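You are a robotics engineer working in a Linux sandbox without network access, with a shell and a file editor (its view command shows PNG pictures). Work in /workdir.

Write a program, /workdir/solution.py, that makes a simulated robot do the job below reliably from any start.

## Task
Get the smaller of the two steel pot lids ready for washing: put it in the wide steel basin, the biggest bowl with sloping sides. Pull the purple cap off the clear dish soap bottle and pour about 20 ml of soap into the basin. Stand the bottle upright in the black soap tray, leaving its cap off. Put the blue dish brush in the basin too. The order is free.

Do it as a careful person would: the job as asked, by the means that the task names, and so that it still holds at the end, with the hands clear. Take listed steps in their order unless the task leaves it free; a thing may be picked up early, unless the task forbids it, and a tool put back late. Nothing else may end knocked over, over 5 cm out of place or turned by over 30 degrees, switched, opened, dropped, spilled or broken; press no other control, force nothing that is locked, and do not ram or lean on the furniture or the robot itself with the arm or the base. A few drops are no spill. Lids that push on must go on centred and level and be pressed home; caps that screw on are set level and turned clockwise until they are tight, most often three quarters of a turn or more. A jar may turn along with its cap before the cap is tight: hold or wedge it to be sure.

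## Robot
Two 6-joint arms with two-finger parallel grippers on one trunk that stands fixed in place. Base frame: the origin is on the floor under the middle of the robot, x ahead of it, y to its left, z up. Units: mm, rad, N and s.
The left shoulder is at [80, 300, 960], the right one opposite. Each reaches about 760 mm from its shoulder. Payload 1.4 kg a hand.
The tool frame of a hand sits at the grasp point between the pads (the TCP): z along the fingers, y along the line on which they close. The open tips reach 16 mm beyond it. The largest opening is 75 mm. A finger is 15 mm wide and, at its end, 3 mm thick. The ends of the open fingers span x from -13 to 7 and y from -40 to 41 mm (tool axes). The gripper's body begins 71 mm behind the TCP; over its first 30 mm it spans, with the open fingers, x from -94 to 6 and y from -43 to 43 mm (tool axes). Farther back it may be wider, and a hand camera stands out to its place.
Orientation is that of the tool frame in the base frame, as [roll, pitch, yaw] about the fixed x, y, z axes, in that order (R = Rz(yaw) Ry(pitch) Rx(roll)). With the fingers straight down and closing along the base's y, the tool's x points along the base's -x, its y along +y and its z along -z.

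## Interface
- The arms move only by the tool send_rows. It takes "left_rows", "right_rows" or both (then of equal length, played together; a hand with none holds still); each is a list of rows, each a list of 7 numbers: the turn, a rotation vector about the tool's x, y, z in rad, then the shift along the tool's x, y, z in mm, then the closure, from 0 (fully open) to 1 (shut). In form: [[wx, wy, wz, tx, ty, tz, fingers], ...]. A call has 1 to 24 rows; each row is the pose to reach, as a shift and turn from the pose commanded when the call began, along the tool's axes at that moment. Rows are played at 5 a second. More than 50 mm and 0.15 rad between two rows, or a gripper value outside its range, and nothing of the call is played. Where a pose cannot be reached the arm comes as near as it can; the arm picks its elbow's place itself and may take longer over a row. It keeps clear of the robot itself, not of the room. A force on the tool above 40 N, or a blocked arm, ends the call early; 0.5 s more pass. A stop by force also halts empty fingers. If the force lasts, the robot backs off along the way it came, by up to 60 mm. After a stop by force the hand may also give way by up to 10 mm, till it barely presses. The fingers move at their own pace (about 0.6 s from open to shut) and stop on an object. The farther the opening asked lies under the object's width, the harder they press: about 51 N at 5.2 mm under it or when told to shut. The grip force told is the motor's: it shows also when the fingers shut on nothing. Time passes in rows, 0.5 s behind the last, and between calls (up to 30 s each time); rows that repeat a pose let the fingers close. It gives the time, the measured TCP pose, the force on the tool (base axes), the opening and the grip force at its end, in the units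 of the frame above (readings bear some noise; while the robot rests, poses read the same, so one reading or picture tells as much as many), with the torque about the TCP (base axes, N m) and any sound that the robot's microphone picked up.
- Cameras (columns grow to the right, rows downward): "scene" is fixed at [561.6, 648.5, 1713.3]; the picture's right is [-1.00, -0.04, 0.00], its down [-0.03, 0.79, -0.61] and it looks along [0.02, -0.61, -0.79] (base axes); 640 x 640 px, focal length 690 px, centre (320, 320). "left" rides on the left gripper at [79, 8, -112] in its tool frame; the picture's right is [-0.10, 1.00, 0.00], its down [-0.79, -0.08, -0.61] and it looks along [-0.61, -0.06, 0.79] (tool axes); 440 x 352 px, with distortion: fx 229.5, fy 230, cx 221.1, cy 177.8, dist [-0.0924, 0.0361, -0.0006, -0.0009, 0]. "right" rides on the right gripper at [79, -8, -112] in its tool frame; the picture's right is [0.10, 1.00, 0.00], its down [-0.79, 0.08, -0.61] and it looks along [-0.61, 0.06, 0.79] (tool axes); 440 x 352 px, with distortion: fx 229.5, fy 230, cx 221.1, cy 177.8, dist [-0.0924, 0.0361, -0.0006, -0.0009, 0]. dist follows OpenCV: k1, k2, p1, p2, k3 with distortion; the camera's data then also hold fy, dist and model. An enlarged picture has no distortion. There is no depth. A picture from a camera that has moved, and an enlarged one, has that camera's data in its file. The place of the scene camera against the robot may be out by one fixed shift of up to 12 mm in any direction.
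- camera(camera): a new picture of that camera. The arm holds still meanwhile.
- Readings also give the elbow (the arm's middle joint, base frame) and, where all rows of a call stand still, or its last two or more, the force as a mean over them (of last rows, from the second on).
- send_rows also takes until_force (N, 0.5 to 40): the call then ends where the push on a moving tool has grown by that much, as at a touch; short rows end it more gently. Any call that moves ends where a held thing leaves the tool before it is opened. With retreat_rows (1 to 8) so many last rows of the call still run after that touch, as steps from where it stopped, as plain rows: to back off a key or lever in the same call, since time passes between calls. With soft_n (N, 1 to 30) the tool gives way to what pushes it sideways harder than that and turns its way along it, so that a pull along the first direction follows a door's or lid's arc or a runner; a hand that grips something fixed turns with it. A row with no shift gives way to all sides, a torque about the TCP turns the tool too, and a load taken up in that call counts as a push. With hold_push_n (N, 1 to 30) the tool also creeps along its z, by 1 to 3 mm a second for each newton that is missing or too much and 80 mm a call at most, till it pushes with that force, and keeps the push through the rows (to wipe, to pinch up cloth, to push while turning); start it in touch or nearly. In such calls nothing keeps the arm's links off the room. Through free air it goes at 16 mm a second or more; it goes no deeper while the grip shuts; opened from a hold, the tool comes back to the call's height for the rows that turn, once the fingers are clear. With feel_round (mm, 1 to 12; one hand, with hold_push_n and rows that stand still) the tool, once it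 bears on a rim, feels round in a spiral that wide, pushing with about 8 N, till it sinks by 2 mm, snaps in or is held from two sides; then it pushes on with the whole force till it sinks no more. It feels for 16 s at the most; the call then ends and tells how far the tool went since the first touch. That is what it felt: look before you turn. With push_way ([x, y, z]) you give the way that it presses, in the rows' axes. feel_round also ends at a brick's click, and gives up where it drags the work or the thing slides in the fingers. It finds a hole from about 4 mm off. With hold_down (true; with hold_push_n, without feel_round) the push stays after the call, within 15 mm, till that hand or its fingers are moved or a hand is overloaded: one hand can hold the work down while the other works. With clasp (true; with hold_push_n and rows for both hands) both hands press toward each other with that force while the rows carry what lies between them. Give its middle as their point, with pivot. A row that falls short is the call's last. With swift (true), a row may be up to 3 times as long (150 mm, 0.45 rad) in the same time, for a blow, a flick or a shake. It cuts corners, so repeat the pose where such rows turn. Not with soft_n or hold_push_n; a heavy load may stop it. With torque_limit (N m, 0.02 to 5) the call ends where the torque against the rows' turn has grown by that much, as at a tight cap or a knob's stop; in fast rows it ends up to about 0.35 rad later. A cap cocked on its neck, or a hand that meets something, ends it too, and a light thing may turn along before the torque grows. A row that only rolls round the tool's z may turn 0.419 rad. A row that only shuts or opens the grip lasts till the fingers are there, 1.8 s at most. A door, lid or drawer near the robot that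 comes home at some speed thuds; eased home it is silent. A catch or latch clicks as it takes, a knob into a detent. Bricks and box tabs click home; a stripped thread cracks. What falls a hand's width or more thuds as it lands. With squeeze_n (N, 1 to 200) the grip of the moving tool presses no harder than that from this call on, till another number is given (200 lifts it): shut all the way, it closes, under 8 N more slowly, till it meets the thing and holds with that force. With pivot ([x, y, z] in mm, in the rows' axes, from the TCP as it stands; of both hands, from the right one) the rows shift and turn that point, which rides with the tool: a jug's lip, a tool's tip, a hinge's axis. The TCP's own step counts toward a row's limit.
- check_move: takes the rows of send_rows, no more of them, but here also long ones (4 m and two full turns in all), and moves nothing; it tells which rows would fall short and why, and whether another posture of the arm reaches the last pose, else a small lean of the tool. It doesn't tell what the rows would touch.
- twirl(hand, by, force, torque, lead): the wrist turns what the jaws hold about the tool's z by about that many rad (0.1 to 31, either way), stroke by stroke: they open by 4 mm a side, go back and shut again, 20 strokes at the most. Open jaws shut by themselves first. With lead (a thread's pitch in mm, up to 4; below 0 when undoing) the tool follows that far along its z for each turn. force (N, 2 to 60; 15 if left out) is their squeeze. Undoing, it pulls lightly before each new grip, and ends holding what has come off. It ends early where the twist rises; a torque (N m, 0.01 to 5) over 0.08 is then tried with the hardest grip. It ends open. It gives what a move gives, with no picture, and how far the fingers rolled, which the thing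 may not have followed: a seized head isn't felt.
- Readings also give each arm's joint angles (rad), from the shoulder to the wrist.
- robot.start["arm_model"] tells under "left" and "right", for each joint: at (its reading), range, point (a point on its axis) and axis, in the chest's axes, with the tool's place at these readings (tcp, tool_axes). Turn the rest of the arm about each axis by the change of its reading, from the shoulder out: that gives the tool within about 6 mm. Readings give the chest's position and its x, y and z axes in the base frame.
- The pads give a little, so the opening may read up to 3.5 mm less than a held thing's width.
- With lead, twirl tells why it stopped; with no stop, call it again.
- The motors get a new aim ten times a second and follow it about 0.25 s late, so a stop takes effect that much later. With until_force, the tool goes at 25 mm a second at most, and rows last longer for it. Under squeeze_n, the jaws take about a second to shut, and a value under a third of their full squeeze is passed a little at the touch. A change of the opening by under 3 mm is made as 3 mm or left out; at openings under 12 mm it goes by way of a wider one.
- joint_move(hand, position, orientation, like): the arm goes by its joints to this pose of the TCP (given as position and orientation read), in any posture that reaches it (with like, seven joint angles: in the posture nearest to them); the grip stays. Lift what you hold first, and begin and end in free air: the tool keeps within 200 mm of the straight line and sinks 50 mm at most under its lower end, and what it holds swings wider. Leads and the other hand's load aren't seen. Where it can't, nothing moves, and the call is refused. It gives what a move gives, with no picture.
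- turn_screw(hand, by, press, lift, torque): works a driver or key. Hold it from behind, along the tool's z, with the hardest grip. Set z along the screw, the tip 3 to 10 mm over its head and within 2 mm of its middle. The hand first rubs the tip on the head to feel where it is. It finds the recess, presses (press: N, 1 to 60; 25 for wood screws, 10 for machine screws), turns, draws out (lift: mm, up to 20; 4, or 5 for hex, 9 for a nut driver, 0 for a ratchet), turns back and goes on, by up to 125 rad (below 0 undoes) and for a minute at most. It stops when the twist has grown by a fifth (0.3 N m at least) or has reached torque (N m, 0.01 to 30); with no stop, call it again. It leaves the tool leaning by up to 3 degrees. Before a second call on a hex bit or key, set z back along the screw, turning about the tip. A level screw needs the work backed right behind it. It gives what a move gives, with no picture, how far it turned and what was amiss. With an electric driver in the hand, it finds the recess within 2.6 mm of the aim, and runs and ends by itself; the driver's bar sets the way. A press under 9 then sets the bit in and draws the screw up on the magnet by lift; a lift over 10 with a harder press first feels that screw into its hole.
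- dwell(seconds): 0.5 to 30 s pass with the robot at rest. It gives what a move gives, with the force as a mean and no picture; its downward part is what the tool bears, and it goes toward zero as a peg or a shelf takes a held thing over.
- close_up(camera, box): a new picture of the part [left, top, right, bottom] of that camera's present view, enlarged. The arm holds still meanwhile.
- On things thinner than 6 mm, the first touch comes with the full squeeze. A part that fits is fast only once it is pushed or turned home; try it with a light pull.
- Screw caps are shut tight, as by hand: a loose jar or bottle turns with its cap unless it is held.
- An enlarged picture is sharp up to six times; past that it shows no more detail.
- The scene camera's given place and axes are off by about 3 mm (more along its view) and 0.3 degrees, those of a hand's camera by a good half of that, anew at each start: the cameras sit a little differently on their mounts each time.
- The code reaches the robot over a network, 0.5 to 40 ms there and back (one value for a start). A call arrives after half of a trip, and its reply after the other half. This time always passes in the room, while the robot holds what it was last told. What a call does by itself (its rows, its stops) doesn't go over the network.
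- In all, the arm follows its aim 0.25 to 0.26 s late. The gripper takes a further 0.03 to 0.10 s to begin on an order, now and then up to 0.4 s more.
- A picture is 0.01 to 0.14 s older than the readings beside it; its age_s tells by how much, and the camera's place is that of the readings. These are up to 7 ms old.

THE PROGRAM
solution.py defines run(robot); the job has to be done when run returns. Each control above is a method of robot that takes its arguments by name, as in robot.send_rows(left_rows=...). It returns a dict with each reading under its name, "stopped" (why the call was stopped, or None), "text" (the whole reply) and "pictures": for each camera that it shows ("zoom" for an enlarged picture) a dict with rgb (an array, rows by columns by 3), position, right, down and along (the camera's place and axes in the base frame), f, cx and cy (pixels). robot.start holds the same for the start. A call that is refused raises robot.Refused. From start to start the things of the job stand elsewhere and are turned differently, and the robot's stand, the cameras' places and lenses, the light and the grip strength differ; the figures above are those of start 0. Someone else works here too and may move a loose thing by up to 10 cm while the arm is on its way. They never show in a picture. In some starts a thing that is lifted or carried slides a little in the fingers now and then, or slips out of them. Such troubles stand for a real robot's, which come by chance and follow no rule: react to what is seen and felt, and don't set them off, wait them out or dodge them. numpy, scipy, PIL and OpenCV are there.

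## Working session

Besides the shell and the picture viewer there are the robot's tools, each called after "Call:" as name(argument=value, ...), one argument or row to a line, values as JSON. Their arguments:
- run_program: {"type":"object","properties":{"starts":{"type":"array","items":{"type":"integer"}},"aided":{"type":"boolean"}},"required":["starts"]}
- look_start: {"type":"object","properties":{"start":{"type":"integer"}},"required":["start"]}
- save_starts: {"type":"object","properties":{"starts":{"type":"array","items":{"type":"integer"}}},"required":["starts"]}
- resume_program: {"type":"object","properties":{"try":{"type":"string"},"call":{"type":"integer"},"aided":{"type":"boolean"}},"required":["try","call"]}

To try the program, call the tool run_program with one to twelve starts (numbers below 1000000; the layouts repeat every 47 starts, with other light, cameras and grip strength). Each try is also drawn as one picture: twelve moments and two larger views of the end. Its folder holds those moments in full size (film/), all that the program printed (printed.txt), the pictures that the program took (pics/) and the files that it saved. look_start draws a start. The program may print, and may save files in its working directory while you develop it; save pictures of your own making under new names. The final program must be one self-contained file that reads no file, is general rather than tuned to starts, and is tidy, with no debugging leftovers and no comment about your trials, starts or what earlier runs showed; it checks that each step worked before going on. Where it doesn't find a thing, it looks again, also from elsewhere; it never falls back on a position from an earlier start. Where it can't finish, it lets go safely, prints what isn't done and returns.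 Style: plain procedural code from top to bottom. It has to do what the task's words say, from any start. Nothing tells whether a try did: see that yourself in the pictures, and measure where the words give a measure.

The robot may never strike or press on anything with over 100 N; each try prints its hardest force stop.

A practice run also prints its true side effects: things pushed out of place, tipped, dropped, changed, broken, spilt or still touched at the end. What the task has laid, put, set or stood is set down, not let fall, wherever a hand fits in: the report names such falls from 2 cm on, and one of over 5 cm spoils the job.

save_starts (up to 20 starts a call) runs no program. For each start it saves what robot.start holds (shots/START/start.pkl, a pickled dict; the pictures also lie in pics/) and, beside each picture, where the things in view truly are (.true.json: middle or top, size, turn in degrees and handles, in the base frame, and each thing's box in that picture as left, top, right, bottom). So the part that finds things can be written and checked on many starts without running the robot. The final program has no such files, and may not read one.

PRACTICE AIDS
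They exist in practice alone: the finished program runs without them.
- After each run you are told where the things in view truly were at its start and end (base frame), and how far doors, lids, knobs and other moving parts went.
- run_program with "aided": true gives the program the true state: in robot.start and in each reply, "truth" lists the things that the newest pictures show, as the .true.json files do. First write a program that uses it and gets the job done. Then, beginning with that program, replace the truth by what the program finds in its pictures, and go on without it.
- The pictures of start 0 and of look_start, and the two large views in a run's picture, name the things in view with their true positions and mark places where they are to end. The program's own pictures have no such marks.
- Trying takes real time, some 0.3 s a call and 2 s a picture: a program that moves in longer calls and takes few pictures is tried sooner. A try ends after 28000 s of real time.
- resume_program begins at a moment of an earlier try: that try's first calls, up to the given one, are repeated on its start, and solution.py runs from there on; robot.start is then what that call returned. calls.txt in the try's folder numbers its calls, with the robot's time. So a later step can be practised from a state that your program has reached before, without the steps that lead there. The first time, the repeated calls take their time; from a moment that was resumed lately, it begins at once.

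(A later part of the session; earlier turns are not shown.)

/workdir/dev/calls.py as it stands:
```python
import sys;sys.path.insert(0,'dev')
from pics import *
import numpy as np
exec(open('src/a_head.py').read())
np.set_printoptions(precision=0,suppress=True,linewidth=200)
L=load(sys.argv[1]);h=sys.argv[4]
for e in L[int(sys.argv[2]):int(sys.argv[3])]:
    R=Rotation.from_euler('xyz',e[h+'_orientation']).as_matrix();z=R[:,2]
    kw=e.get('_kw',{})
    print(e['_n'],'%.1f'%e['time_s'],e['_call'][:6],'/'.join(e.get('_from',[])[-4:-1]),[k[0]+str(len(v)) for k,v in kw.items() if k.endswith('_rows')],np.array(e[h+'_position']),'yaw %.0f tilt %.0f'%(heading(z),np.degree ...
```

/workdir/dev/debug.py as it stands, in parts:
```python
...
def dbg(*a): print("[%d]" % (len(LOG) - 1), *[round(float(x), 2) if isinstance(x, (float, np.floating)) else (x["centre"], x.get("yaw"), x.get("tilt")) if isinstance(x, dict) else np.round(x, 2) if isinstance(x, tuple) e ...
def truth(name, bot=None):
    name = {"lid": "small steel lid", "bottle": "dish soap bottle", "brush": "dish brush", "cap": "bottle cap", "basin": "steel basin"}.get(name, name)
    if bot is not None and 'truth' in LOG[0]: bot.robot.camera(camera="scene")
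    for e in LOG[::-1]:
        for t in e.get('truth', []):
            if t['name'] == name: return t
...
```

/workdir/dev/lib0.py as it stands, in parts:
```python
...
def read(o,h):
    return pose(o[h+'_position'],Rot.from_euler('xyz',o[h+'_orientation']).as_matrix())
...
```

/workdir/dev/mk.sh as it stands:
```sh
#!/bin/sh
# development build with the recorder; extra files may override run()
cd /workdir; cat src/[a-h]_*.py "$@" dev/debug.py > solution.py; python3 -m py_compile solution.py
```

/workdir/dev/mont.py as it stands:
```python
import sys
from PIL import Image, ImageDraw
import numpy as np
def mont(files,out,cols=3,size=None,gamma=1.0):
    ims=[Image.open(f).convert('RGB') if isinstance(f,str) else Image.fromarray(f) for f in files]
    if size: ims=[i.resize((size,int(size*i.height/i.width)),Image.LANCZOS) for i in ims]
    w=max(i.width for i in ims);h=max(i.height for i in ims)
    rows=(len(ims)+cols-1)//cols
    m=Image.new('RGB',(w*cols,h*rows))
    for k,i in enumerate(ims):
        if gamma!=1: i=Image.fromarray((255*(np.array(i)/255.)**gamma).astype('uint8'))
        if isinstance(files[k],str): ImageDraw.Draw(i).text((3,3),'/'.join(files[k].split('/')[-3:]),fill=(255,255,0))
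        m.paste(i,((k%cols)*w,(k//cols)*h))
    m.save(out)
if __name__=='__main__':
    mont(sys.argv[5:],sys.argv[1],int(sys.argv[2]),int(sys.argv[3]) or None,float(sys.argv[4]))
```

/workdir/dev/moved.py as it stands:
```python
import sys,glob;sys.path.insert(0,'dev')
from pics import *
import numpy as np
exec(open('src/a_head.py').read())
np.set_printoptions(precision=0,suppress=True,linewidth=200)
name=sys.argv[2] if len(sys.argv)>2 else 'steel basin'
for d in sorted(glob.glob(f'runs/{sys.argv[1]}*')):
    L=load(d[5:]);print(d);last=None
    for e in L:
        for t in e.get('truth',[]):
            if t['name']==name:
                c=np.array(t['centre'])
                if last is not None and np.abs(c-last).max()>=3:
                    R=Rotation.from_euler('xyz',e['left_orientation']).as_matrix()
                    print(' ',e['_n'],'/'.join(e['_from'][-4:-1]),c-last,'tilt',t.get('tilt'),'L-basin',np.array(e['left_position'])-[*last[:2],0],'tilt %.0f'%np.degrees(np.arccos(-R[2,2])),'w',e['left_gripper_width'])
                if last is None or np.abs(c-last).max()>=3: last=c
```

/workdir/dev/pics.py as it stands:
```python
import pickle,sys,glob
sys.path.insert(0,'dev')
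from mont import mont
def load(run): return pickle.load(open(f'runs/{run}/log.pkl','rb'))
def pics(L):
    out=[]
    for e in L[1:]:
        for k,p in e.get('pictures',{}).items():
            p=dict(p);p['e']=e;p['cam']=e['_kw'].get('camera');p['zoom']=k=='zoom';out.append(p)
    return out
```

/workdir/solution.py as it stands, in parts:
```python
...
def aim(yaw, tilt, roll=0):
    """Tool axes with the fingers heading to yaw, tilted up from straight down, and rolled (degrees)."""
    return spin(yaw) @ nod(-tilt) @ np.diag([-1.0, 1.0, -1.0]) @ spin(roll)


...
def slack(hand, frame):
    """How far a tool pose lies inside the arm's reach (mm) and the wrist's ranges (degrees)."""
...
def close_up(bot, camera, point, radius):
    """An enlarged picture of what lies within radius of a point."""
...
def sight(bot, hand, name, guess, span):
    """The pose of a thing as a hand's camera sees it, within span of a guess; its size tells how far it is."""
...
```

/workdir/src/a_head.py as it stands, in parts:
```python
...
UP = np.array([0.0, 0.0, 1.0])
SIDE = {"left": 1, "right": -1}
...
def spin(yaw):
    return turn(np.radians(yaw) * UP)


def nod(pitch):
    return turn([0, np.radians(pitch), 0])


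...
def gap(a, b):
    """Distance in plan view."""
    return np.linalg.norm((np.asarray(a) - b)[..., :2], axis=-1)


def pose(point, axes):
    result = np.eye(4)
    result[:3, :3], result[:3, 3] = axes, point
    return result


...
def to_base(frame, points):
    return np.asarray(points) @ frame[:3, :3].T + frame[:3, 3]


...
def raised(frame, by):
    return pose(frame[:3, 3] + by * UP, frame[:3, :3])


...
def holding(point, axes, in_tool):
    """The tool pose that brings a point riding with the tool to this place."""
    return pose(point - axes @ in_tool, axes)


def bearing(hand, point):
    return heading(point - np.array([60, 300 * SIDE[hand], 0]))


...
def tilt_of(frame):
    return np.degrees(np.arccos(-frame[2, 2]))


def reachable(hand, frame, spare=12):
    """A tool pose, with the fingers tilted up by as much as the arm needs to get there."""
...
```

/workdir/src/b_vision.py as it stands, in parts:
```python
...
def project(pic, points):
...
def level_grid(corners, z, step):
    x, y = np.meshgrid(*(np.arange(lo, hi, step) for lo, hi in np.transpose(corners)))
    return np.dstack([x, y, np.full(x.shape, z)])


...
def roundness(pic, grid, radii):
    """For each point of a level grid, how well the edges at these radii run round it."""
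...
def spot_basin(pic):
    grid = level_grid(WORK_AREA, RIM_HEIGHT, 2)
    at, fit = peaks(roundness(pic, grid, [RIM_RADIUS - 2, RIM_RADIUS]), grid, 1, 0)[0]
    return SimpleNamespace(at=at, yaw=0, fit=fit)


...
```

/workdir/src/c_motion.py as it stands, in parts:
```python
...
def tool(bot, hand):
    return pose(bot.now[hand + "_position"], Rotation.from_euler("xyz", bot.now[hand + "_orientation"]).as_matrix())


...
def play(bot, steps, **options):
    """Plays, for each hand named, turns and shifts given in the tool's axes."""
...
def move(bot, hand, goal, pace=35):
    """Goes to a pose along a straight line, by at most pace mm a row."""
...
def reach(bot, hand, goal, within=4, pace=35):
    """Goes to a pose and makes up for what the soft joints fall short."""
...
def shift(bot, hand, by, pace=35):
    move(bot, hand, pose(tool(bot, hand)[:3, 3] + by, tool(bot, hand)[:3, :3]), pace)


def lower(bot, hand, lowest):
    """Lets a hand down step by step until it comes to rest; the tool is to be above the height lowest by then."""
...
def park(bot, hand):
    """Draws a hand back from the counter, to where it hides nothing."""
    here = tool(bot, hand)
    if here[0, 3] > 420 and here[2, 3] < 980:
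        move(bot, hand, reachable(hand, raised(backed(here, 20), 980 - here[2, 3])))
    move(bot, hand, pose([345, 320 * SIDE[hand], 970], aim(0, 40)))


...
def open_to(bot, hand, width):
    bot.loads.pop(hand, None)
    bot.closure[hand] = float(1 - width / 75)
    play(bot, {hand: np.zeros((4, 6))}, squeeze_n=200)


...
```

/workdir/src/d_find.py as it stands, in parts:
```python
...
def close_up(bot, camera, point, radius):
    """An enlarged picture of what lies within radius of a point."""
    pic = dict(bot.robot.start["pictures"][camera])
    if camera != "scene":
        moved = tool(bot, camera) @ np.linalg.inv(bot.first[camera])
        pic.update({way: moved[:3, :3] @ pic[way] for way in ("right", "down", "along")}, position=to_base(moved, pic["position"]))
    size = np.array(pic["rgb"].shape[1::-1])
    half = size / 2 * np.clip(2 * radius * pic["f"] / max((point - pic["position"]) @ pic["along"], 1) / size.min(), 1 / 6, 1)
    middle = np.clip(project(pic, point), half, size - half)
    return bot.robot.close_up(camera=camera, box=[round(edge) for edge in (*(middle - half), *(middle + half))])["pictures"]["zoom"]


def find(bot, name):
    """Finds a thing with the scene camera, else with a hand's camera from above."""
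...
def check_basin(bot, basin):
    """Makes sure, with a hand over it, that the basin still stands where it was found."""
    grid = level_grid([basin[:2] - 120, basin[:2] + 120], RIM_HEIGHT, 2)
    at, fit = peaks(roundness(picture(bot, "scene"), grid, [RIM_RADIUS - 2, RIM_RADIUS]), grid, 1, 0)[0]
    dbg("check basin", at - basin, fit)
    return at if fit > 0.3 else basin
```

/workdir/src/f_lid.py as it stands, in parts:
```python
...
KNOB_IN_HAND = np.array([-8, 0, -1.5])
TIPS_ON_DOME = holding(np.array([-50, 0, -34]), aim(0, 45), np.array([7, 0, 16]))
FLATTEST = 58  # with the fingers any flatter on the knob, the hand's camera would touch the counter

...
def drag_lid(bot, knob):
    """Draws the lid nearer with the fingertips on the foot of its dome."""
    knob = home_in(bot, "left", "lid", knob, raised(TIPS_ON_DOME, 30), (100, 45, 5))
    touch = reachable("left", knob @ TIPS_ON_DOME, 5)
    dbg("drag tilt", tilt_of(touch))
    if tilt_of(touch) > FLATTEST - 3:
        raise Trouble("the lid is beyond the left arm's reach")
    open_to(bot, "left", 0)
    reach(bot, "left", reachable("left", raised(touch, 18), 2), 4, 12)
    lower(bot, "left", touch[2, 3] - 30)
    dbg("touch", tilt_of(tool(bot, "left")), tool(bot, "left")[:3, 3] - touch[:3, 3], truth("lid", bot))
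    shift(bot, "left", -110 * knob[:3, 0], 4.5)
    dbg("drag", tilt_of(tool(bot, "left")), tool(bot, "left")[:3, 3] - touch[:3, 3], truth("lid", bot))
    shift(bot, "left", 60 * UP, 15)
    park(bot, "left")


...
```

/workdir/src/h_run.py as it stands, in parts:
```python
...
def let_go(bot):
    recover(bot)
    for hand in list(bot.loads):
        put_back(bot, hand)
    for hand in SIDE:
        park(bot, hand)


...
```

```bash
cd /workdir; python3 dev/moved.py 035 'steel basin' | cut -c1-250; echo; head -22 runs/035_start14/dbg.txt | cut -c1-130;  echo; head -36 runs/035_start16/dbg.txt | cut -c1-130; grep -a "down \|lower" runs/035_start{54,16,18,19}/dbg.txt | grep -a -B1 "lid\|brush" | cut -c1-130
```

```text
runs/035_start14
  94 pour/tip_bottle/move [ 3. -3.  0.] tilt 0 L-basin [-290.  209.  976.] tilt 41 w 51.1
  155 lower/shift/move [ 4. -1.  0.] tilt 0 L-basin [ -3.   2. 905.] tilt 44 w 39.8
runs/035_start16
  207 lower/shift/move [-3.  0.  0.] tilt 0 L-basin [-21.  -2. 925.] tilt 50 w 39.5
  213 set_down/shift/move [-3.  0.  0.] tilt 0 L-basin [-12.  -1. 911.] tilt 52 w 39.5
  280 set_down/withdraw/move [-3.  3.  0.] tilt 0 L-basin [-120.   58. 1041.] tilt 39 w 49.8
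runs/035_start18
  218 lay_in_basin/set_down/open_to [-5.  6.  0.] tilt 0 L-basin [-85.  60. 941.] tilt 39 w 49.6
runs/035_start19
  214 lay_in_basin/set_down/open_to [-3.  1.  0.] tilt 0 L-basin [-83.  42. 930.] tilt 40 w 49.6
runs/035_start54
  215 lay_in_basin/set_down/open_to [-7.  3.  0.] tilt 0 L-basin [-86.  47. 940.] tilt 41 w 49.7
runs/035_start59
  467 lay_in_basin/set_down/open_to [-5.  5.  0.] tilt 0 L-basin [-92.  50. 952.] tilt 37 w 50.0

[6] find basin [638. 100. 951.] 0 0.73
[7] find lid [676.9 369.9 908. ] 0 0.45
[8] find basin [638. 100. 951.] 0 0.74
[9] find cap [ 599.7  -72.2 1015. ] 0 0.95
[12] sight cap [ 610.8  -54.6 1023.5] [11.1 17.6  8.5] [-3.  0. -0.] 0.81
[14] sight cap [ 610.4  -56.5 1024.9] [-0.4 -1.9  1.3] [0. 0. 0.] 0.8
[15] turn [ 0.8  8.  24.1] ([600.0, -70.0, 942.0], 180.0, 0)
[17] sight cap [ 606.5  -63.8 1028.8] [-3.9 -7.3  3.9] [-6. -0.  0.] 0.7
[20] sight cap [ 602.9  -62.5 1028.5] [-3.6  1.3 -0.3] [ 3.  0. -0.] 0.72
[24] grasp bottle 41.3
[25] offset [0. 0. 0.] 0.34
[33] sight cap [ 438.1  -29.6 1037.7] [ -3.6 -15.6 -10.7] [-3.  0. -0.] 0.84
[35] sight cap [ 440.3  -32.5 1035.7] [ 2.2 -2.9 -2. ] [-3. -0. -0.] 0.76
[39] short left 4.5
[41] grasp bottle 25.4
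[42] pull 0.9 25.4 41.0
[43] pull 2.1 25.0 41.0
[44] pull 66.6 25.0 41.0
[47] collar -17.25 2.02
[58] lower 42.09 [0.  1.6 5.6 6.7 7.9 5.8 3.3 0.4 0.7]
[60] down cap ([584.0, 479.0, 873.0], -8.0, 3)
[65] find basin [640. 102. 951.] 0 0.68

[9] find basin [690. 100. 951.] 0 0.78
[10] find lid [736.5 384.4 908. ] 0 0.44
[11] find basin [690. 100. 951.] 0 0.78
[12] find cap [ 634.3  -60.8 1015. ] 0 0.93
[15] sight cap [ 642.5  -66.1 1010.6] [ 8.2 -5.3 -4.4] [ 3. -0. -0.] 0.86
[16] turn [ 0.8  4.  24.1] ([633.0, -58.0, 942.0], 7.0, 0)
[18] sight cap [ 642.7  -64.7 1014.9] [0.2 1.4 4.3] [ 6. -0. -0.] 0.75
[21] sight cap [ 639.9  -63.1 1015.1] [-2.8  1.6  0.3] [0. 0. 0.] 0.73
[25] grasp bottle 41.3
[26] offset [ 5.  -6.2  0.1] 0.82
[27] TROUBLE pull_cap the bottle has slipped
[34] lower 63.5 [0.  1.1 6.5 0.2 0.3]
[36] down bottle ([636.0, -54.0, 944.0], 5.0, 5)
[40] find basin [690. 100. 951.] 0 0.77
[41] find lid [736.5 384.5 908. ] 0 0.44
[42] find basin [690. 100. 951.] 0 0.77
[43] find cap [ 642.7  -53.2 1015. ] 0 0.94
[46] sight cap [ 649.3  -58.1 1011.1] [ 6.6 -4.9 -3.9] [ 3. -0. -0.] 0.88
[47] turn [ 0.8  4.  24.1] ([642.0, -50.0, 942.0], 5.0, 0)
[49] sight cap [ 650.   -55.1 1013.7] [0.7 3.1 2.6] [ 6. -0. -0.] 0.73
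[52] sight cap [ 648.9  -56.6 1015.2] [-1.2 -1.6  1.6] [0. 0. 0.] 0.74
[55] grasp bottle 41.4
[56] offset [ 5.9 -6.9  0.2] 0.85
[63] sight cap [ 429.    -7.7 1055.7] [-6.8  6.9  6.6] [ 6. -0.  0.] 0.89
[65] sight cap [ 427.8  -10.1 1054.4] [-1.2 -2.4 -1.3] [0. 0. 0.] 0.84
[69] grasp bottle 25.4
[70] pull 4.2 25.4 41.0
[71] pull 6.3 25.4 41.1
[72] pull 78.6 25.4 41.1
[75] collar -14.5 2.04
[84] lower 47.35 [0.  3.2 3.4 7.4 6.8 4.4 0.2 0.6]
[86] down cap ([629.0, 485.0, 873.0], 176.0, 4)
[91] find basin [690. 100. 951.] 0 0.79
[97] collar -18.25 1.82
[98] level -137.5 0.17
[101] check basin [ 0. -6.  0.] 0.33
runs/035_start54/dbg.txt:[156] lower 32.27 [0.  3.5 7.7 3.5 4.9 1.5 0.8]
runs/035_start54/dbg.txt:[158] down lid ([680.0, 161.0, 898.0], -29.0, 6)
runs/035_start54/dbg.txt:[212] lower 35.66 [0.  8.3 4.8 5.7 4.2 3.9 3.2 2.  3.2 0.2]
runs/035_start54/dbg.txt:[214] down brush ([663.0, 195.0, 933.0], -13.0, 22)
--
runs/035_start16/dbg.txt:[212] lower 29.1 [0.  3.2 6.  8.5 6.2 3.3 3.1 0.7 0.7]
runs/035_start16/dbg.txt:[214] down lid ([680.0, 111.0, 895.0], -103.0, 4)
runs/035_start16/dbg.txt:[276] lower 62.71 [0.  5.7 0.2 0.7]
runs/035_start16/dbg.txt:[278] down brush ([640.0, 148.0, 959.0], -17.0, 21)
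--
runs/035_start18/dbg.txt:[157] lower 31.74 [0.  9.6 5.9 4.3 2.4 1.6 1. ]
runs/035_start18/dbg.txt:[159] down lid ([682.0, 114.0, 899.0], 164.0, 5)
runs/035_start18/dbg.txt:[215] lower 45.63 [0.  5.2 4.8 3.7 3.  2.3 2.5 0.2]
runs/035_start18/dbg.txt:[217] down brush ([667.0, 151.0, 944.0], -16.0, 17)
--
runs/035_start19/dbg.txt:[151] lower 27.13 [0.  5.3 5.  6.5 7.3 2.  2.1 0.7]
runs/035_start19/dbg.txt:[153] down lid ([636.0, 160.0, 896.0], -65.0, 5)
runs/035_start19/dbg.txt:[211] lower 37.39 [0.  5.7 6.9 6.4 4.1 2.9 2.3 2.6 1.8 1.2]
runs/035_start19/dbg.txt:[213] down brush ([625.0, 185.0, 935.0], -16.0, 21)
```

```bash
cd /workdir; python3 - <<'EOF'
import sys;sys.path.insert(0,'dev');sys.path.insert(0,'.')
from pics import *
import numpy as np, solution as S, cv2
ims=[]
for run,n,b in (('035_start16',278,[680,110,940]),('035_start54',214,[690,160,940]),('035_start14',74,[640,110,951]),('035_start14',85,[640,110,951])):
    L=load(run);p=L[n]['pictures']['scene'];c=S.project(p,b).astype(int)
    ims.append(cv2.resize(p['rgb'][c[1]-130:c[1]+130,c[0]-130:c[0]+170],None,fx=2,fy=2,interpolation=cv2.INTER_CUBIC))
mont(ims,'view/a.png',2,520,0.8)
EOF
python3 dev/calls.py 035_start16 266 280 left
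```

```text
266 362.4 send_r pass_brush/shift/move ['l4'] [435.  45. 964.] yaw -91 tilt 64 w 23.8 g 49.0 F [ 0. -2. -4.] 
267 366.2 send_r lay_in_basin/reach/move ['l16'] [ 558.  165. 1000.] yaw -19 tilt 57 w 23.8 g 49.2 F [-4.  0. -2.] 
268 366.9 send_r lay_in_basin/reach/move ['l1'] [560. 166. 992.] yaw -18 tilt 56 w 23.8 g 48.9 F [-8. -0. -2.] 
269 366.9 camera brush_to_basin/lay_in_basin/check_basin [] [560. 166. 992.] yaw -18 tilt 56 w 23.8 g 48.9 F [-8. -0. -2.] 
270 369.7 send_r set_down/reach/move ['l10'] [579. 166. 977.] yaw -19 tilt 37 w 23.8 g 49.1 F [-8.  2. -3.] 
271 370.4 send_r set_down/reach/move ['l1'] [579. 166. 977.] yaw -18 tilt 37 w 23.8 g 49.2 F [ 3. -0.  1.] 
272 371.2 send_r set_down/reach/move ['l1'] [580. 166. 974.] yaw -18 tilt 37 w 23.8 g 49.2 F [ 8. -2.  3.] 
273 371.9 send_r set_down/reach/move ['l1'] [578. 165. 972.] yaw -18 tilt 37 w 23.7 g 48.4 F [ 7. -2.  3.] 
274 373.0 send_r lower/shift/move ['l3'] [580. 165. 966.] yaw -18 tilt 37 w 23.7 g 48.2 F [-5.  2. -1.] 
275 374.1 send_r lower/shift/move ['l3'] [580. 166. 966.] yaw -18 tilt 37 w 23.7 g 48.6 F [ 6. -1.  7.] 
276 375.3 send_r lower/shift/move ['l3'] [580. 165. 965.] yaw -18 tilt 38 w 23.7 g 48.9 F [ 6. -1.  9.] 
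277 376.0 send_r set_down/shift/move ['l1'] [579. 165. 966.] yaw -18 tilt 38 w 23.7 g 48.6 F [-4.  0. -0.] 
278 376.0 camera brush_to_basin/lay_in_basin/set_down [] [579. 165. 966.] yaw -18 tilt 38 w 23.7 g 48.6 F [-4.  0. -0.] 
279 377.6 send_r lay_in_basin/set_down/open_to ['l4'] [582. 164. 968.] yaw -18 tilt 38 w 49.8 g 0.0 F [ 3. -1.  0.] 
```

View /workdir/view/a.png

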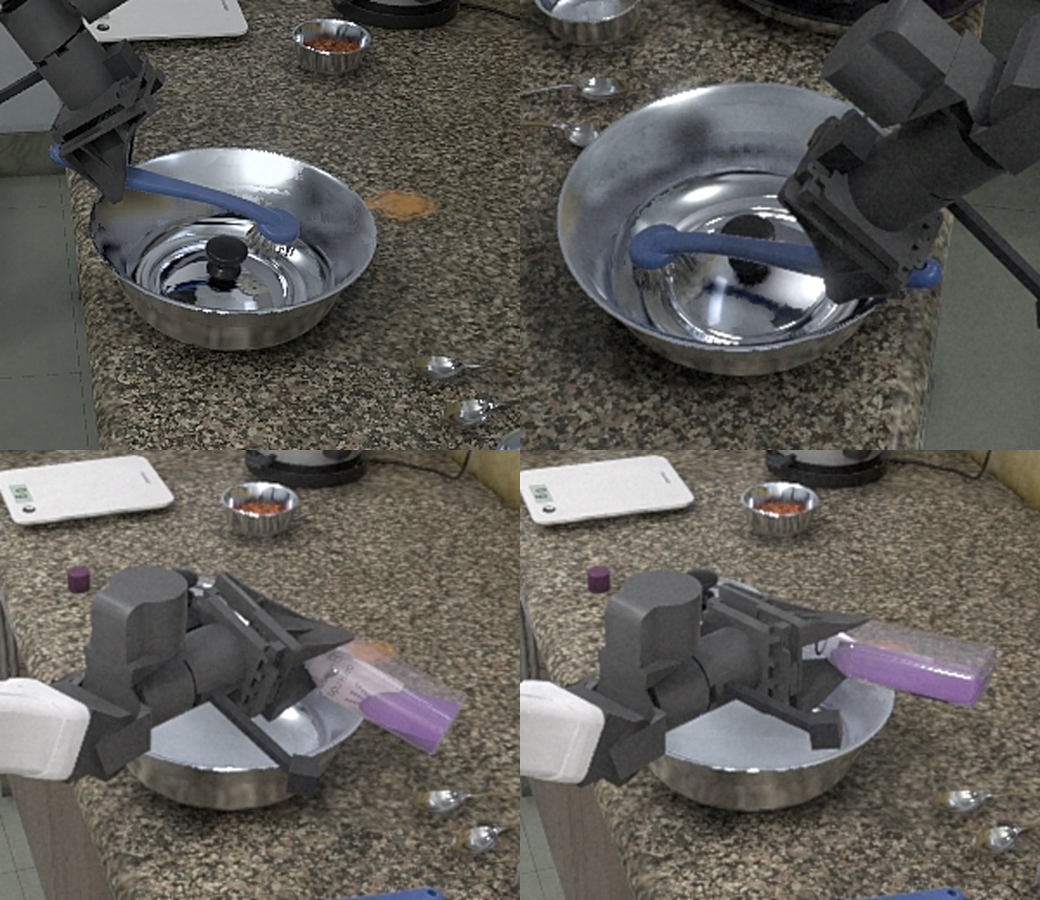

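```bash
cd /workdir; cat > dev/basintest.py <<'EOF'
import sys,glob;sys.path.insert(0,'dev');sys.path.insert(0,'.')
from pics import *
import numpy as np, solution as S, cv2
for d in sorted(glob.glob('runs/03[015]*')):
    L=load(d[5:]);out=[];first=None
    for e in L[1:]:
        if e['_call']=='camera' and e['_kw']['camera']=='scene':
            p=e['pictures']['scene']
            if first is None: first=S.spot_basin(p).at;t0=[t for t in e['truth'] if t['name']=='steel basin'][0]['centre'];cam=p['position']
            if 'check_basin' in e['_from']:
                t=[t for t in e['truth'] if t['name']=='steel basin']
                b=first+(np.subtract(t[0]['centre'],t0) if t else 0)
                grid=S.level_grid([b[:2]-120,b[:2]+120],S.RIM_HEIGHT,2);r=S.roundness(p,grid,[126,128]);g=S.gap(grid,b)
                i=np.unravel_index(np.where(g<8,r,-1).argmax(),r.shape)
                out.append('%s%.2f/%.2f(%.0f)'%('p' if 'tip_bottle' in e['_from'] else 'l',r[g<8].max(),r[g>20].max(),g[i]))
    print(d[5:],int(cam[1]),' '.join(out[:2]+out[-2:]))
EOF
python3 dev/basintest.py; python3 - <<'EOF'
import pickle,numpy as np
print([tuple(int(v) for v in pickle.load(open(f'shots/{i}/start.pkl','rb'))['pictures']['scene']['position']) for i in range(47)])
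EOF
```

```text
030_start2 1065 p0.68/0.35(4) p0.70/0.34(4) l0.68/0.37(2) l0.65/0.36(2)
030_start58 -659 p0.50/0.31(4) p0.46/0.31(7) l0.56/0.28(2) l0.64/0.40(6)
030_start6 839 p0.63/0.44(6) p0.60/0.42(6) l0.67/0.34(0) l0.56/0.37(2)
030_start60 754 p0.75/0.38(2) p0.74/0.38(2) l0.71/0.43(2) l0.71/0.40(2)
030_start71 702 p0.84/0.44(3) p0.76/0.47(4) l0.80/0.51(3) l0.85/0.41(2)
030_start77 591 p0.76/0.51(0) p0.75/0.49(3) l0.71/0.44(4) l0.85/0.49(2)
030_start8 893 p0.70/0.41(2) p0.70/0.43(3) p0.70/0.43(3) l0.73/0.40(2)
030_start9 786 p0.65/0.42(2) p0.63/0.43(2) l0.73/0.40(2) l0.64/0.35(0)
031_start48 -998 p0.37/0.23(3) p0.38/0.23(3) l0.60/0.23(2) l0.69/0.30(0)
031_start50 -590 p0.38/0.27(2) p0.38/0.28(2) l0.58/0.30(2) l0.64/0.44(2)
031_start51 846 p0.78/0.42(3) p0.77/0.41(3) l0.77/0.42(2) l0.77/0.37(0)
031_start52 767 p0.64/0.41(6) p0.64/0.42(3) l0.71/0.48(3) l0.64/0.43(2)
031_start54 864 p0.65/0.42(6) p0.67/0.43(6) p0.66/0.42(6) l0.63/0.37(2)
031_start59 1141 p0.69/0.45(4) p0.71/0.45(4) p0.70/0.47(6) l0.59/0.51(3)
035_start14 -720 p0.20/0.33(6) p0.48/0.26(3) p0.17/0.34(6) l0.54/0.21(0)
035_start16 -725 p0.33/0.28(6) l0.55/0.21(0) l0.55/0.21(0) l0.62/0.33(3)
035_start18 906 p0.66/0.33(0) p0.66/0.34(2) l0.65/0.31(0) l0.67/0.32(2)
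035_start19 -926 p0.29/0.22(4) p0.27/0.23(4) l0.51/0.26(4) l0.55/0.29(6)
035_start54 864 p0.64/0.40(3) p0.64/0.42(4) l0.63/0.35(2) l0.59/0.37(2)
035_start59 1141 p0.68/0.45(2) p0.67/0.46(4) p0.67/0.46(4) l0.74/0.39(2)
[(561, 648, 1713), (94, 739, 1596), (387, 1065, 1960), (955, -686, 1523), (634, 1452, 2176), (238, 708, 1649), (411, 839, 1696), (285, 806, 1703), (567, 893, 1655), (544, 786, 1778), (616, 808, 1717), (752, -771, 1553), (88, 841, 1971), (403, 748, 1645), (334, -720, 1533), (835, -750, 1567), (505, -725, 1546), (438, 709, 1715), (413, 906, 1608), (892, -926, 1720), (245, 700, 1670), (515, 944, 1617), (528, 893, 1612), (757, -787, 1533), (1034, 1064, 1898), (74, 1188, 2173), (640, -711, 1582), (325, 729, 1646), (200, 1082, 1890), (895, 748, 1681), (900, -1014, 1696), (398, 800, 1730), (461, 885, 1657), (52, 648, 1675), (95, 814, 1547), (680, 953, 1585), (1027, 672, 1619), (206, -636, 2069), (471, 1132, 1917), (448, 1038, 2003), (430, 887, 1969), (628, 802, 1765), (217, 1167, 2254), (649, 755, 1733), (399, 1094, 1959), (769, -718, 1563), (806, -991, 1754)]
```

```bash
cd /workdir; sed -i 's/return at if fit > 0.3 else basin/return at if fit > 0.45 else basin/' src/d_find.py; grep -a -h "touch\|\] drag [0-9]" runs/02[78]*/dbg.txt runs/029_start13/dbg.txt runs/030_start60/dbg.txt runs/031_start5[09]/dbg.txt | cut -c1-100; cat > dev/x.py <<'EOF'


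def run(robot):
    bot = SimpleNamespace(robot=robot, now=robot.start, closure={hand: 0.0 for hand in SIDE}, loads={}, touched=set(),
                          offset={hand: np.zeros(3) for hand in SIDE}, mishaps=0)
    bot.first = {hand: tool(bot, hand) for hand in SIDE}
    knob = pose([784.5, 396.5, 925.8], spin(7.5))
    touch = reachable("left", knob @ TIPS_ON_DOME, 5)
    open_to(bot, "left", 0)
    reach(bot, "left", reachable("left", raised(touch, 18), 2), 4, 12)
    lower(bot, "left", touch[2, 3] - 30)
    dbg("touch", tilt_of(tool(bot, "left")), tool(bot, "left")[:3, 3] - touch[:3, 3], truth("lid", bot))
    axes = tool(bot, "left")[:3, :3]
    for part in range(3):
        play(bot, {"left": [[0, 0, 0, *(-3.0 * k * knob[:3, 0] @ axes)] for k in range(1, 13)]}, hold_push_n=10, push_way=(-UP @ axes).tolist())
        dbg("drag", tilt_of(tool(bot, "left")), tool(bot, "left")[:3, 3] - touch[:3, 3], truth("lid", bot), np.array(bot.now["left_wrist_force"]), bot.now["text"][:300])
    shift(bot, "left", 60 * UP, 15)
    park(bot, "left")
EOF
dev/mk.sh dev/x.py; sed -n '128,136p' runs/035_start59/calls.txt
```

```text
[21] touch 50.59 [ 4.5 -0.   0.5] ([785.0, 375.0, 887.0], 159.0)
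[23] drag 52.6 [-1.5 -0.8 -3.9] [11.7, 0.9, 1.4] ([787.0, 375.0, 887.0], 159.0)
[25] drag 52.48 [-16.6  -2.1  -4.6] [8.9, 1.8, 1.2] ([774.0, 372.0, 887.0], 159.0)
[27] drag 52.31 [-31.6  -3.9  -4.7] [7.7, 0.2, 1.0] ([760.0, 370.0, 887.0], 160.0)
[47] touch 45.66 [ 1.9 -0.1 16.1] ([759.0, 370.0, 887.0], 160.0)
[49] drag 48.92 [-0.  -1.  15.4] [6.3, -0.7, 3.2] ([759.0, 370.0, 887.0], 160.0)
[51] drag 50.19 [-8.9 -1.7 14.6] [7.7, 0.5, 1.1] ([759.0, 370.0, 887.0], 160.0)
[53] drag 49.91 [-24.4  -3.1  14.3] [7.6, 0.0, 0.6] ([759.0, 370.0, 887.0], 160.0)
[75] touch 47.78 [ 8.5 -0.9 -0.7] ([759.0, 370.0, 887.0], 160.0)
[77] drag 49.22 [ 1.8 -1.  -1.6] [7.8, 1.2, 2.1] ([752.0, 368.0, 887.0], 160.0)
[79] drag 48.93 [-13.3  -2.2  -1.6] [6.1, 1.2, 0.1] ([737.0, 365.0, 887.0], 160.0)
[81] drag 48.93 [-28.   -4.6  -1.6] [6.8, 1.8, 1.6] ([723.0, 363.0, 887.0], 161.0)
[23] touch 54.08 [ 4.2 -0.2 17.4] ([785.0, 341.0, 887.0], 4.0)
[25] drag 52.14 [-99.   -5.9   2.8] ([785.0, 341.0, 887.0], 4.0)
[56] touch 54.45 [ 4.7 -0.1 18.1] ([785.0, 341.0, 887.0], 4.0)
[58] drag 51.97 [-99.1  -5.6   3.5] ([785.0, 341.0, 887.0], 4.0)
[78] touch 54.56 [ 5.3 -0.2 19.5] ([785.0, 341.0, 887.0], 4.0)
[80] drag 52.0 [-99.   -6.1   2.6] ([785.0, 341.0, 887.0], 4.0)
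[179] touch 55.41 [8.2 0.1 0.6] ([816.0, 334.0, 887.0], -105.0, 0)
[181] drag 55.92 [-85.   -3.3  -8.2] ([769.0, 335.0, 887.0], -108.0, 0)
[209] touch 47.73 [9.4 1.7 2.3] ([773.0, 335.0, 887.0], -108.0, 0)
[211] drag 49.39 [-80.6  -2.3  -0.9] ([689.0, 333.0, 887.0], -110.0, 0)
[154] touch 52.6 [ 1.9  0.1 14.7] ([810.0, 334.0, 887.0], -105.0, 0)
[156] drag 51.22 [-99.   -4.8   1.1] ([810.0, 334.0, 887.0], -105.0, 0)
[193] touch 53.4 [4.6 0.8 6.4] ([814.0, 334.0, 887.0], -105.0, 0)
[195] drag 55.0 [-84.6  -3.9   4.4] ([729.0, 333.0, 887.0], -107.0, 0)
[141] touch 46.41 [ 3.1 -0.3  1.1] ([773.0, 392.0, 887.0], -165.0, 0)
[143] drag 45.21 [-97.1 -13.6  -6.9] ([766.0, 392.0, 887.0], -166.0, 0)
[169] touch 45.66 [ 3.5 -0.1 -4.5] ([768.0, 392.0, 887.0], -166.0, 0)
[171] drag 46.98 [-88.1 -12.   -5.2] ([678.0, 383.0, 887.0], -168.0, 0)
[151] touch 48.53 [ 2.2 -0.1 -8.3] ([793.0, 391.0, 887.0], 6.0, 0)
[153] drag 46.75 [-100.   -12.8  -15. ] ([793.0, 391.0, 887.0], 6.0, 0)
[185] touch 51.74 [  7.9   0.8 -10.7] ([796.0, 391.0, 887.0], 6.0, 0)
[187] drag 50.59 [-93.4 -11.9 -18.5] ([789.0, 390.0, 887.0], 7.0, 0)
[237] touch 49.22 [ 4.1  0.7 -9.6] ([790.0, 390.0, 887.0], 7.0, 0)
[239] drag 47.61 [-97.6 -12.5 -17. ] ([743.0, 386.0, 887.0], 6.0, 0)
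[262] touch 48.01 [ 9.3  2.5 -8.8] ([746.0, 386.0, 887.0], 6.0, 0)
[264] drag 49.39 [-81.6  -9.6  -9.9] ([658.0, 376.0, 887.0], 4.0, 0)
128 200.8 s close_up
129 202.9 s send_rows
130 202.9 s close_up
131 205.6 s send_rows
132 206.8 s send_rows
133 207.5 s send_rows
134 208.2 s send_rows
135 209.2 s send_rows
136 210.3 s send_rows
```

Call:
resume_program(
  try="035_start59",
  call=130,
  aided=true,
)

```text
start 59: the program ran to its end; ended at 227 s after 23 calls; force stops 0; side effects: none; picture: runs/036_start59/film.png
truly, at the start (base frame, mm): small steel lid middle [793.0, 391.0, 887.0], turned 6.0 degrees; steel basin middle [690.0, 160.0, 905.0], turned -180.0 degrees; dish soap bottle middle [657.0, -16.0, 942.0], turned 175.0 degrees; black soap tray top [670.0, -220.0, 863.0], turned 180.0 degrees; dish brush middle [670.0, -80.0, 880.0], turned -180.0 degrees; soap tray middle [675.0, -219.0, 877.0], turned 180.0 degrees; scouring pad middle [696.0, -229.0, 870.0]; bottle cap middle [657.0, -16.0, 1015.0], turned 175.0 degrees
truly, at the end (base frame, mm): small steel lid middle [796.0, 391.0, 887.0], turned 6.0 degrees; steel basin middle [690.0, 160.0, 905.0], turned 180.0 degrees; dish soap bottle middle [623.0, -239.0, 945.0], turned -150.0 degrees; black soap tray top [670.0, -220.0, 863.0], turned -180.0 degrees; dish brush middle [670.0, -80.0, 880.0], turned -180.0 degrees; bottle cap middle [634.0, 483.0, 872.0], turned -8.0 degrees; soap tray middle [675.0, -219.0, 877.0], turned -180.0 degrees; scouring pad middle [696.0, -229.0, 870.0]
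truly, parts that move: top drawer slides from 0 (shut) to 515 (open) mm: -0 at the start, -0 to -0 on the way, -0 at the end; second drawer slides from 0 (shut) to 515 (open) mm: 0 at the start, 0 to 0 on the way, 0 at the end; right low cupboard door turns from 0 (shut) to 108 (open) degrees: 0 at the start, 0 to 0 on the way, 0 at the end; kettle switch turns from 0 (shut) to 14 (open) degrees: 0 at the start, 0 to 0 on the way, 0 at the end
```

```bash
cd /workdir; cat runs/036_start59/dbg.txt | cut -c1-520; python3 dev/calls.py 036_start59 0 24 left | cut -c1-110; python3 - <<'EOF'
import sys;sys.path.insert(0,'dev');sys.path.insert(0,'.')
from pics import *
import numpy as np, solution as S, cv2
ims=[]
for p in pics(load('036_start59')):
    c=S.project(p,[770,391,890]).astype(int)
    ims.append(cv2.resize(p['rgb'][c[1]-60:c[1]+50,c[0]-70:c[0]+110],None,fx=3,fy=3,interpolation=cv2.INTER_CUBIC))
mont(ims[:2],'view/a.png',2,540,0.8)
EOF
```

```text
[9] lower 22.64 [ 0.  11.3 10.9  2.1 -0.1]
[10] touch 53.4 [ 2.7  1.  -7.4] ([796.0, 391.0, 887.0], 6.0, 0)
[12] drag 60.68 [-12.4  -1.  -16.1] ([796.0, 391.0, 887.0], 6.0, 0) [ 5.3 -1.   6.2] time_s: 216.4
left_position: [716.2, 388.1, 892.0]
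left_orientation: [-3.14, 1.059, -3.009]
left_wrist_force: [5.3, -1.0, 6.2]
left_torque: [-0.1, 0.4, -0.07]
left_gripper_width: 0.0
left_gripper_force: 37.3
left_joint angles: [-0.134, 0.93, 0.0, 1.162, -0.009, 1.567, 0.0]
left_elbow: [289.1, 330.9,
[14] drag 67.72 [-28.3  -2.1  -0.3] ([796.0, 391.0, 887.0], 6.0, 0) [ 8.2  1.9 10.4] time_s: 219.3
left_position: [700.3, 387.0, 907.8]
left_orientation: [3.14, 1.182, -3.011]
left_wrist_force: [8.2, 1.9, 10.4]
left_torque: [-0.23, 1.57, 0.02]
left_gripper_width: 0.0
left_gripper_force: 37.5
left_joint angles: [-0.136, 0.805, 0.0, 1.428, -0.271, 1.567, -0.002]
left_elbow: [268.0, 32
[16] drag 68.13 [-61.1  -6.5 -25. ] ([796.0, 391.0, 887.0], 6.0, 0) [4.7 0.5 6.5] time_s: 222.2
left_position: [667.5, 382.6, 883.1]
left_orientation: [3.136, 1.189, -3.014]
left_wrist_force: [4.7, 0.5, 6.5]
left_torque: [-0.03, 0.0, 0.01]
left_gripper_width: 0.0
left_gripper_force: 37.3
left_joint angles: [-0.136, 0.738, 0.0, 1.669, -0.454, 1.567, -0.003]
left_elbow: [256.0, 327
0 203.9 start  [] [724. 384. 947.] yaw 8 tilt 53 w 74.9 g 0.0 F [9. 1. 2.] 
1 205.7 send_r run/run/open_to ['l4'] [725. 384. 958.] yaw 7 tilt 54 w 0.0 g 37.2 F [-8. -1. -1.] 
2 206.8 send_r run/reach/move ['l3'] [728. 387. 922.] yaw 8 tilt 53 w 0.0 g 37.1 F [6. 0. 2.] 
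3 207.6 send_r run/reach/move ['l1'] [731. 388. 933.] yaw 7 tilt 54 w 0.0 g 37.5 F [ 4. -0.  1.] 
4 208.3 send_r run/reach/move ['l1'] [727. 389. 914.] yaw 7 tilt 52 w 0.0 g 37.8 F [6. 1. 1.] 
5 209.0 send_r run/reach/move ['l1'] [728. 389. 925.] yaw 7 tilt 53 w 0.0 g 36.9 F [ 2.  1. -0.] 
6 210.1 send_r lower/shift/move ['l3'] [728. 389. 914.] yaw 7 tilt 52 w 0.0 g 37.5 F [12.  1.  1.] 
7 211.2 send_r lower/shift/move ['l3'] [728. 389. 903.] yaw 7 tilt 52 w 0.0 g 37.2 F [ 9.  1. -0.] 
8 212.3 send_r lower/shift/move ['l3'] [729. 390. 901.] yaw 7 tilt 52 w 0.0 g 37.0 F [11.  1.  1.] 
9 213.5 send_r lower/shift/move ['l3'] [731. 390. 901.] yaw 7 tilt 53 w 0.0 g 37.2 F [8. 1. 1.] 
10 213.5 camera <module>/run/run [] [731. 390. 901.] yaw 7 tilt 53 w 0.0 g 37.2 F [8. 1. 1.] 
11 216.4 send_r <module>/run/run ['l12'] [716. 388. 892.] yaw 7 tilt 61 w 0.0 g 37.3 F [ 5. -1.  6.] 
12 216.4 camera <module>/run/run [] [716. 388. 892.] yaw 7 tilt 61 w 0.0 g 37.3 F [ 5. -1.  6.] 
13 219.3 send_r <module>/run/run ['l12'] [700. 387. 908.] yaw 8 tilt 68 w 0.0 g 37.5 F [ 8.  2. 10.] 
14 219.3 camera <module>/run/run [] [700. 387. 908.] yaw 8 tilt 68 w 0.0 g 37.5 F [ 8.  2. 10.] 
15 222.2 send_r <module>/run/run ['l12'] [668. 383. 883.] yaw 8 tilt 68 w 0.0 g 37.3 F [5. 0. 6.] 
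16 222.2 camera <module>/run/run [] [668. 383. 883.] yaw 8 tilt 68 w 0.0 g 37.3 F [5. 0. 6.] 
17 223.8 send_r run/shift/move ['l5'] [657. 380. 887.] yaw 7 tilt 60 w 0.0 g 37.4 F [ 3.  1. -1.] 
18 224.9 send_r run/park/move ['l3'] [630. 377. 959.] yaw 8 tilt 52 w 0.0 g 37.2 F [-0. -0. -4.] 
19 227.2 send_r run/park/move ['l9'] [349. 323. 976.] yaw 1 tilt 41 w 0.0 g 37.1 F [2. 0. 1.] 
```

View /workdir/view/a.png

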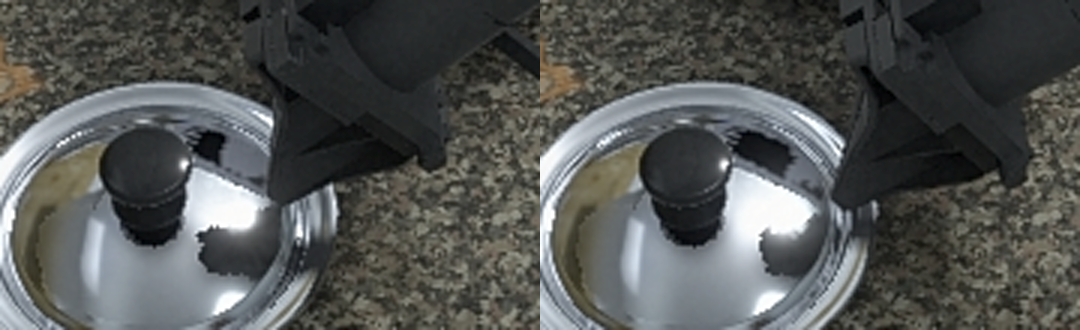

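```bash
cd /workdir; cat > dev/x.py <<'EOF'


def run(robot):
    bot = SimpleNamespace(robot=robot, now=robot.start, closure={hand: 0.0 for hand in SIDE}, loads={}, touched=set(),
                          offset={hand: np.zeros(3) for hand in SIDE}, mishaps=0)
    bot.first = {hand: tool(bot, hand) for hand in SIDE}
    reach(bot, "left", pose([620, 385, 930], aim(5, 50)))
    reach(bot, "left", pose([620, 385, 890], aim(5, 50)))
    knob = sight(bot, "left", "lid", pose([790, 395, 920], spin(7)), 50)
    close_up(bot, "left", knob[:3, 3] + [0, 50, -35], 40)
    close_up(bot, "left", knob[:3, 3] + [0, -50, -35], 40)
    close_up(bot, "scene", np.array([796, 397, 880]), 100)
EOF
dev/mk.sh dev/x.py; python3 - <<'EOF'
import solution as S, numpy as np
for name,off,z in (('groove',-72-9,879),('dometop',-28-10,896),('knobtop',-10-13,925),('shallow',-9,913),('deep',-3,901)):
    print(name,[ (x,round(S.tilt_of(S.reachable('left',S.pose([x+off,370,z+10],S.aim(5,30)),3)))) for x in range(750,841,15) if S.slack('left',S.pose([x+off,370,z+10],S.aim(5,88)))>0])
EOF
```

```text
groove [(750, 36), (765, 39), (780, 43), (795, 46), (810, 50), (825, 54), (840, 58)]
dometop [(750, 47), (765, 50), (780, 54), (795, 58), (810, 63), (825, 67), (840, 73)]
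knobtop [(750, 53), (765, 56), (780, 60), (795, 64), (810, 69), (825, 75), (840, 81)]
shallow [(750, 55), (765, 59), (780, 63), (795, 68), (810, 73), (825, 80), (840, 91)]
deep [(750, 56), (765, 60), (780, 64), (795, 69), (810, 75), (825, 83)]
```

Call:
resume_program(
  try="035_start59",
  call=130,
  aided=true,
)

```text
start 59: the program ran to its end; ended at 208 s after 11 calls; force stops 0; side effects: none; picture: runs/037_start59/film.png
truly, at the start (base frame, mm): small steel lid middle [793.0, 391.0, 887.0], turned 6.0 degrees; steel basin middle [690.0, 160.0, 905.0], turned -180.0 degrees; dish soap bottle middle [657.0, -16.0, 942.0], turned 175.0 degrees; black soap tray top [670.0, -220.0, 863.0], turned 180.0 degrees; dish brush middle [670.0, -80.0, 880.0], turned -180.0 degrees; soap tray middle [675.0, -219.0, 877.0], turned 180.0 degrees; scouring pad middle [696.0, -229.0, 870.0]; bottle cap middle [657.0, -16.0, 1015.0], turned 175.0 degrees
truly, at the end (base frame, mm): small steel lid middle [793.0, 391.0, 887.0], turned 6.0 degrees; steel basin middle [690.0, 160.0, 905.0], turned 180.0 degrees; dish soap bottle middle [623.0, -239.0, 945.0], turned -150.0 degrees; black soap tray top [670.0, -220.0, 863.0], turned -180.0 degrees; dish brush middle [670.0, -80.0, 880.0], turned -180.0 degrees; bottle cap middle [634.0, 483.0, 872.0], turned -8.0 degrees; soap tray middle [675.0, -219.0, 877.0], turned -180.0 degrees; lentil bowl middle [900.0, 625.0, 880.0], turned 180.0 degrees; scouring pad middle [696.0, -229.0, 870.0]; right low cupboard door middle [612.0, 431.0, 453.0], turned to 0.0 degrees (shut 0.0, open 108.0); teaspoon middle [895.0, 25.0, 867.0], turned 174.0 degrees
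truly, parts that move: kettle switch turns from 0 (shut) to 14 (open) degrees: 0 at the start, 0 to 0 on the way, 0 at the end; right low cupboard door turns from 0 (shut) to 108 (open) degrees: 0 at the start, 0 to 0 on the way, 0 at the end
```

```bash
cd /workdir; cat runs/037_start59/dbg.txt; python3 -c "
import sys;sys.path.insert(0,'dev')
from pics import *
P=pics(load('037_start59'))
mont([P[1]['rgb'][::-1,::-1],P[2]['rgb'][::-1,::-1],P[3]['rgb']],'view/a.png',3,440,0.8)
"
```

```text
[4] sight lid [799.7 400.6 927.8] [9.7 5.6 7.8] [0. 0. 0.] 0.65
```

View /workdir/view/a.png

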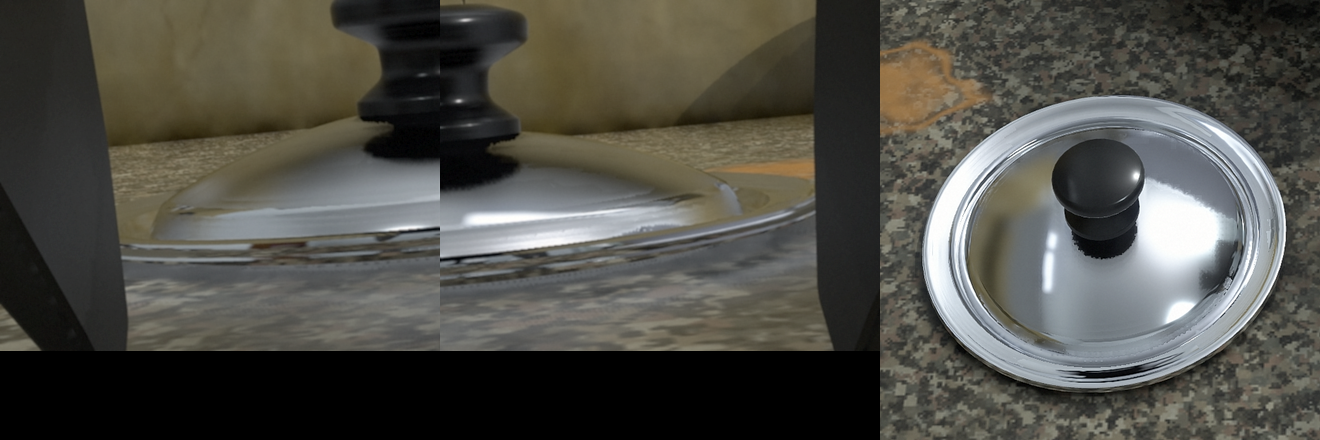

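```bash
cd /workdir; python3 - <<'EOF'
def sub(f,a,b,n=1):
    s=open(f).read(); assert a in s,(f,a); open(f,'w').write(s.replace(a,b) if n==0 else s.replace(a,b,n))
sub('src/f_lid.py','''    shift(bot, "left", -110 * knob[:3, 0], 4.5)
''','''    wrist = to_base(tool(bot, "left"), WRIST)  # bowing the wrist presses the fingertips down and keeps the camera up
    move(bot, "left", holding(wrist, tool(bot, "left")[:3, :3] @ nod(9), WRIST), 6)
    dbg("bow", tilt_of(tool(bot, "left")), tool(bot, "left")[:3, 3] - touch[:3, 3], truth("lid", bot))
    shift(bot, "left", -100 * knob[:3, 0] - 8 * UP, 4.5)
''')
sub('src/f_lid.py','''    shift(bot, "left", 60 * UP, 15)
''','''    shift(bot, "left", 90 * UP, 15)
''')
sub('src/f_lid.py','''    """Draws the lid nearer with the fingertips on the foot of its dome."""''','''    """Draws the lid nearer with the fingertips in the groove round its dome."""''')
sub('src/f_lid.py','np.array([-50, 0, -34])','np.array([-56, 0, -36])')
sub('src/f_lid.py','FLATTEST = 58','WRIST = np.array([-44, 0, -240])\nFLATTEST = 58')
EOF
cat > dev/x.py <<'EOF'


def run(robot):
    bot = SimpleNamespace(robot=robot, now=robot.start, closure={hand: 0.0 for hand in SIDE}, loads={}, touched=set(),
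                          offset={hand: np.zeros(3) for hand in SIDE}, mishaps=0)
    bot.first = {hand: tool(bot, hand) for hand in SIDE}
    let_go(bot)
    seen = find(bot, "lid").at
    drag_lid(bot, pose(seen, spin(bearing("left", seen))))
EOF
dev/mk.sh dev/x.py
```

```text
(no output)
```

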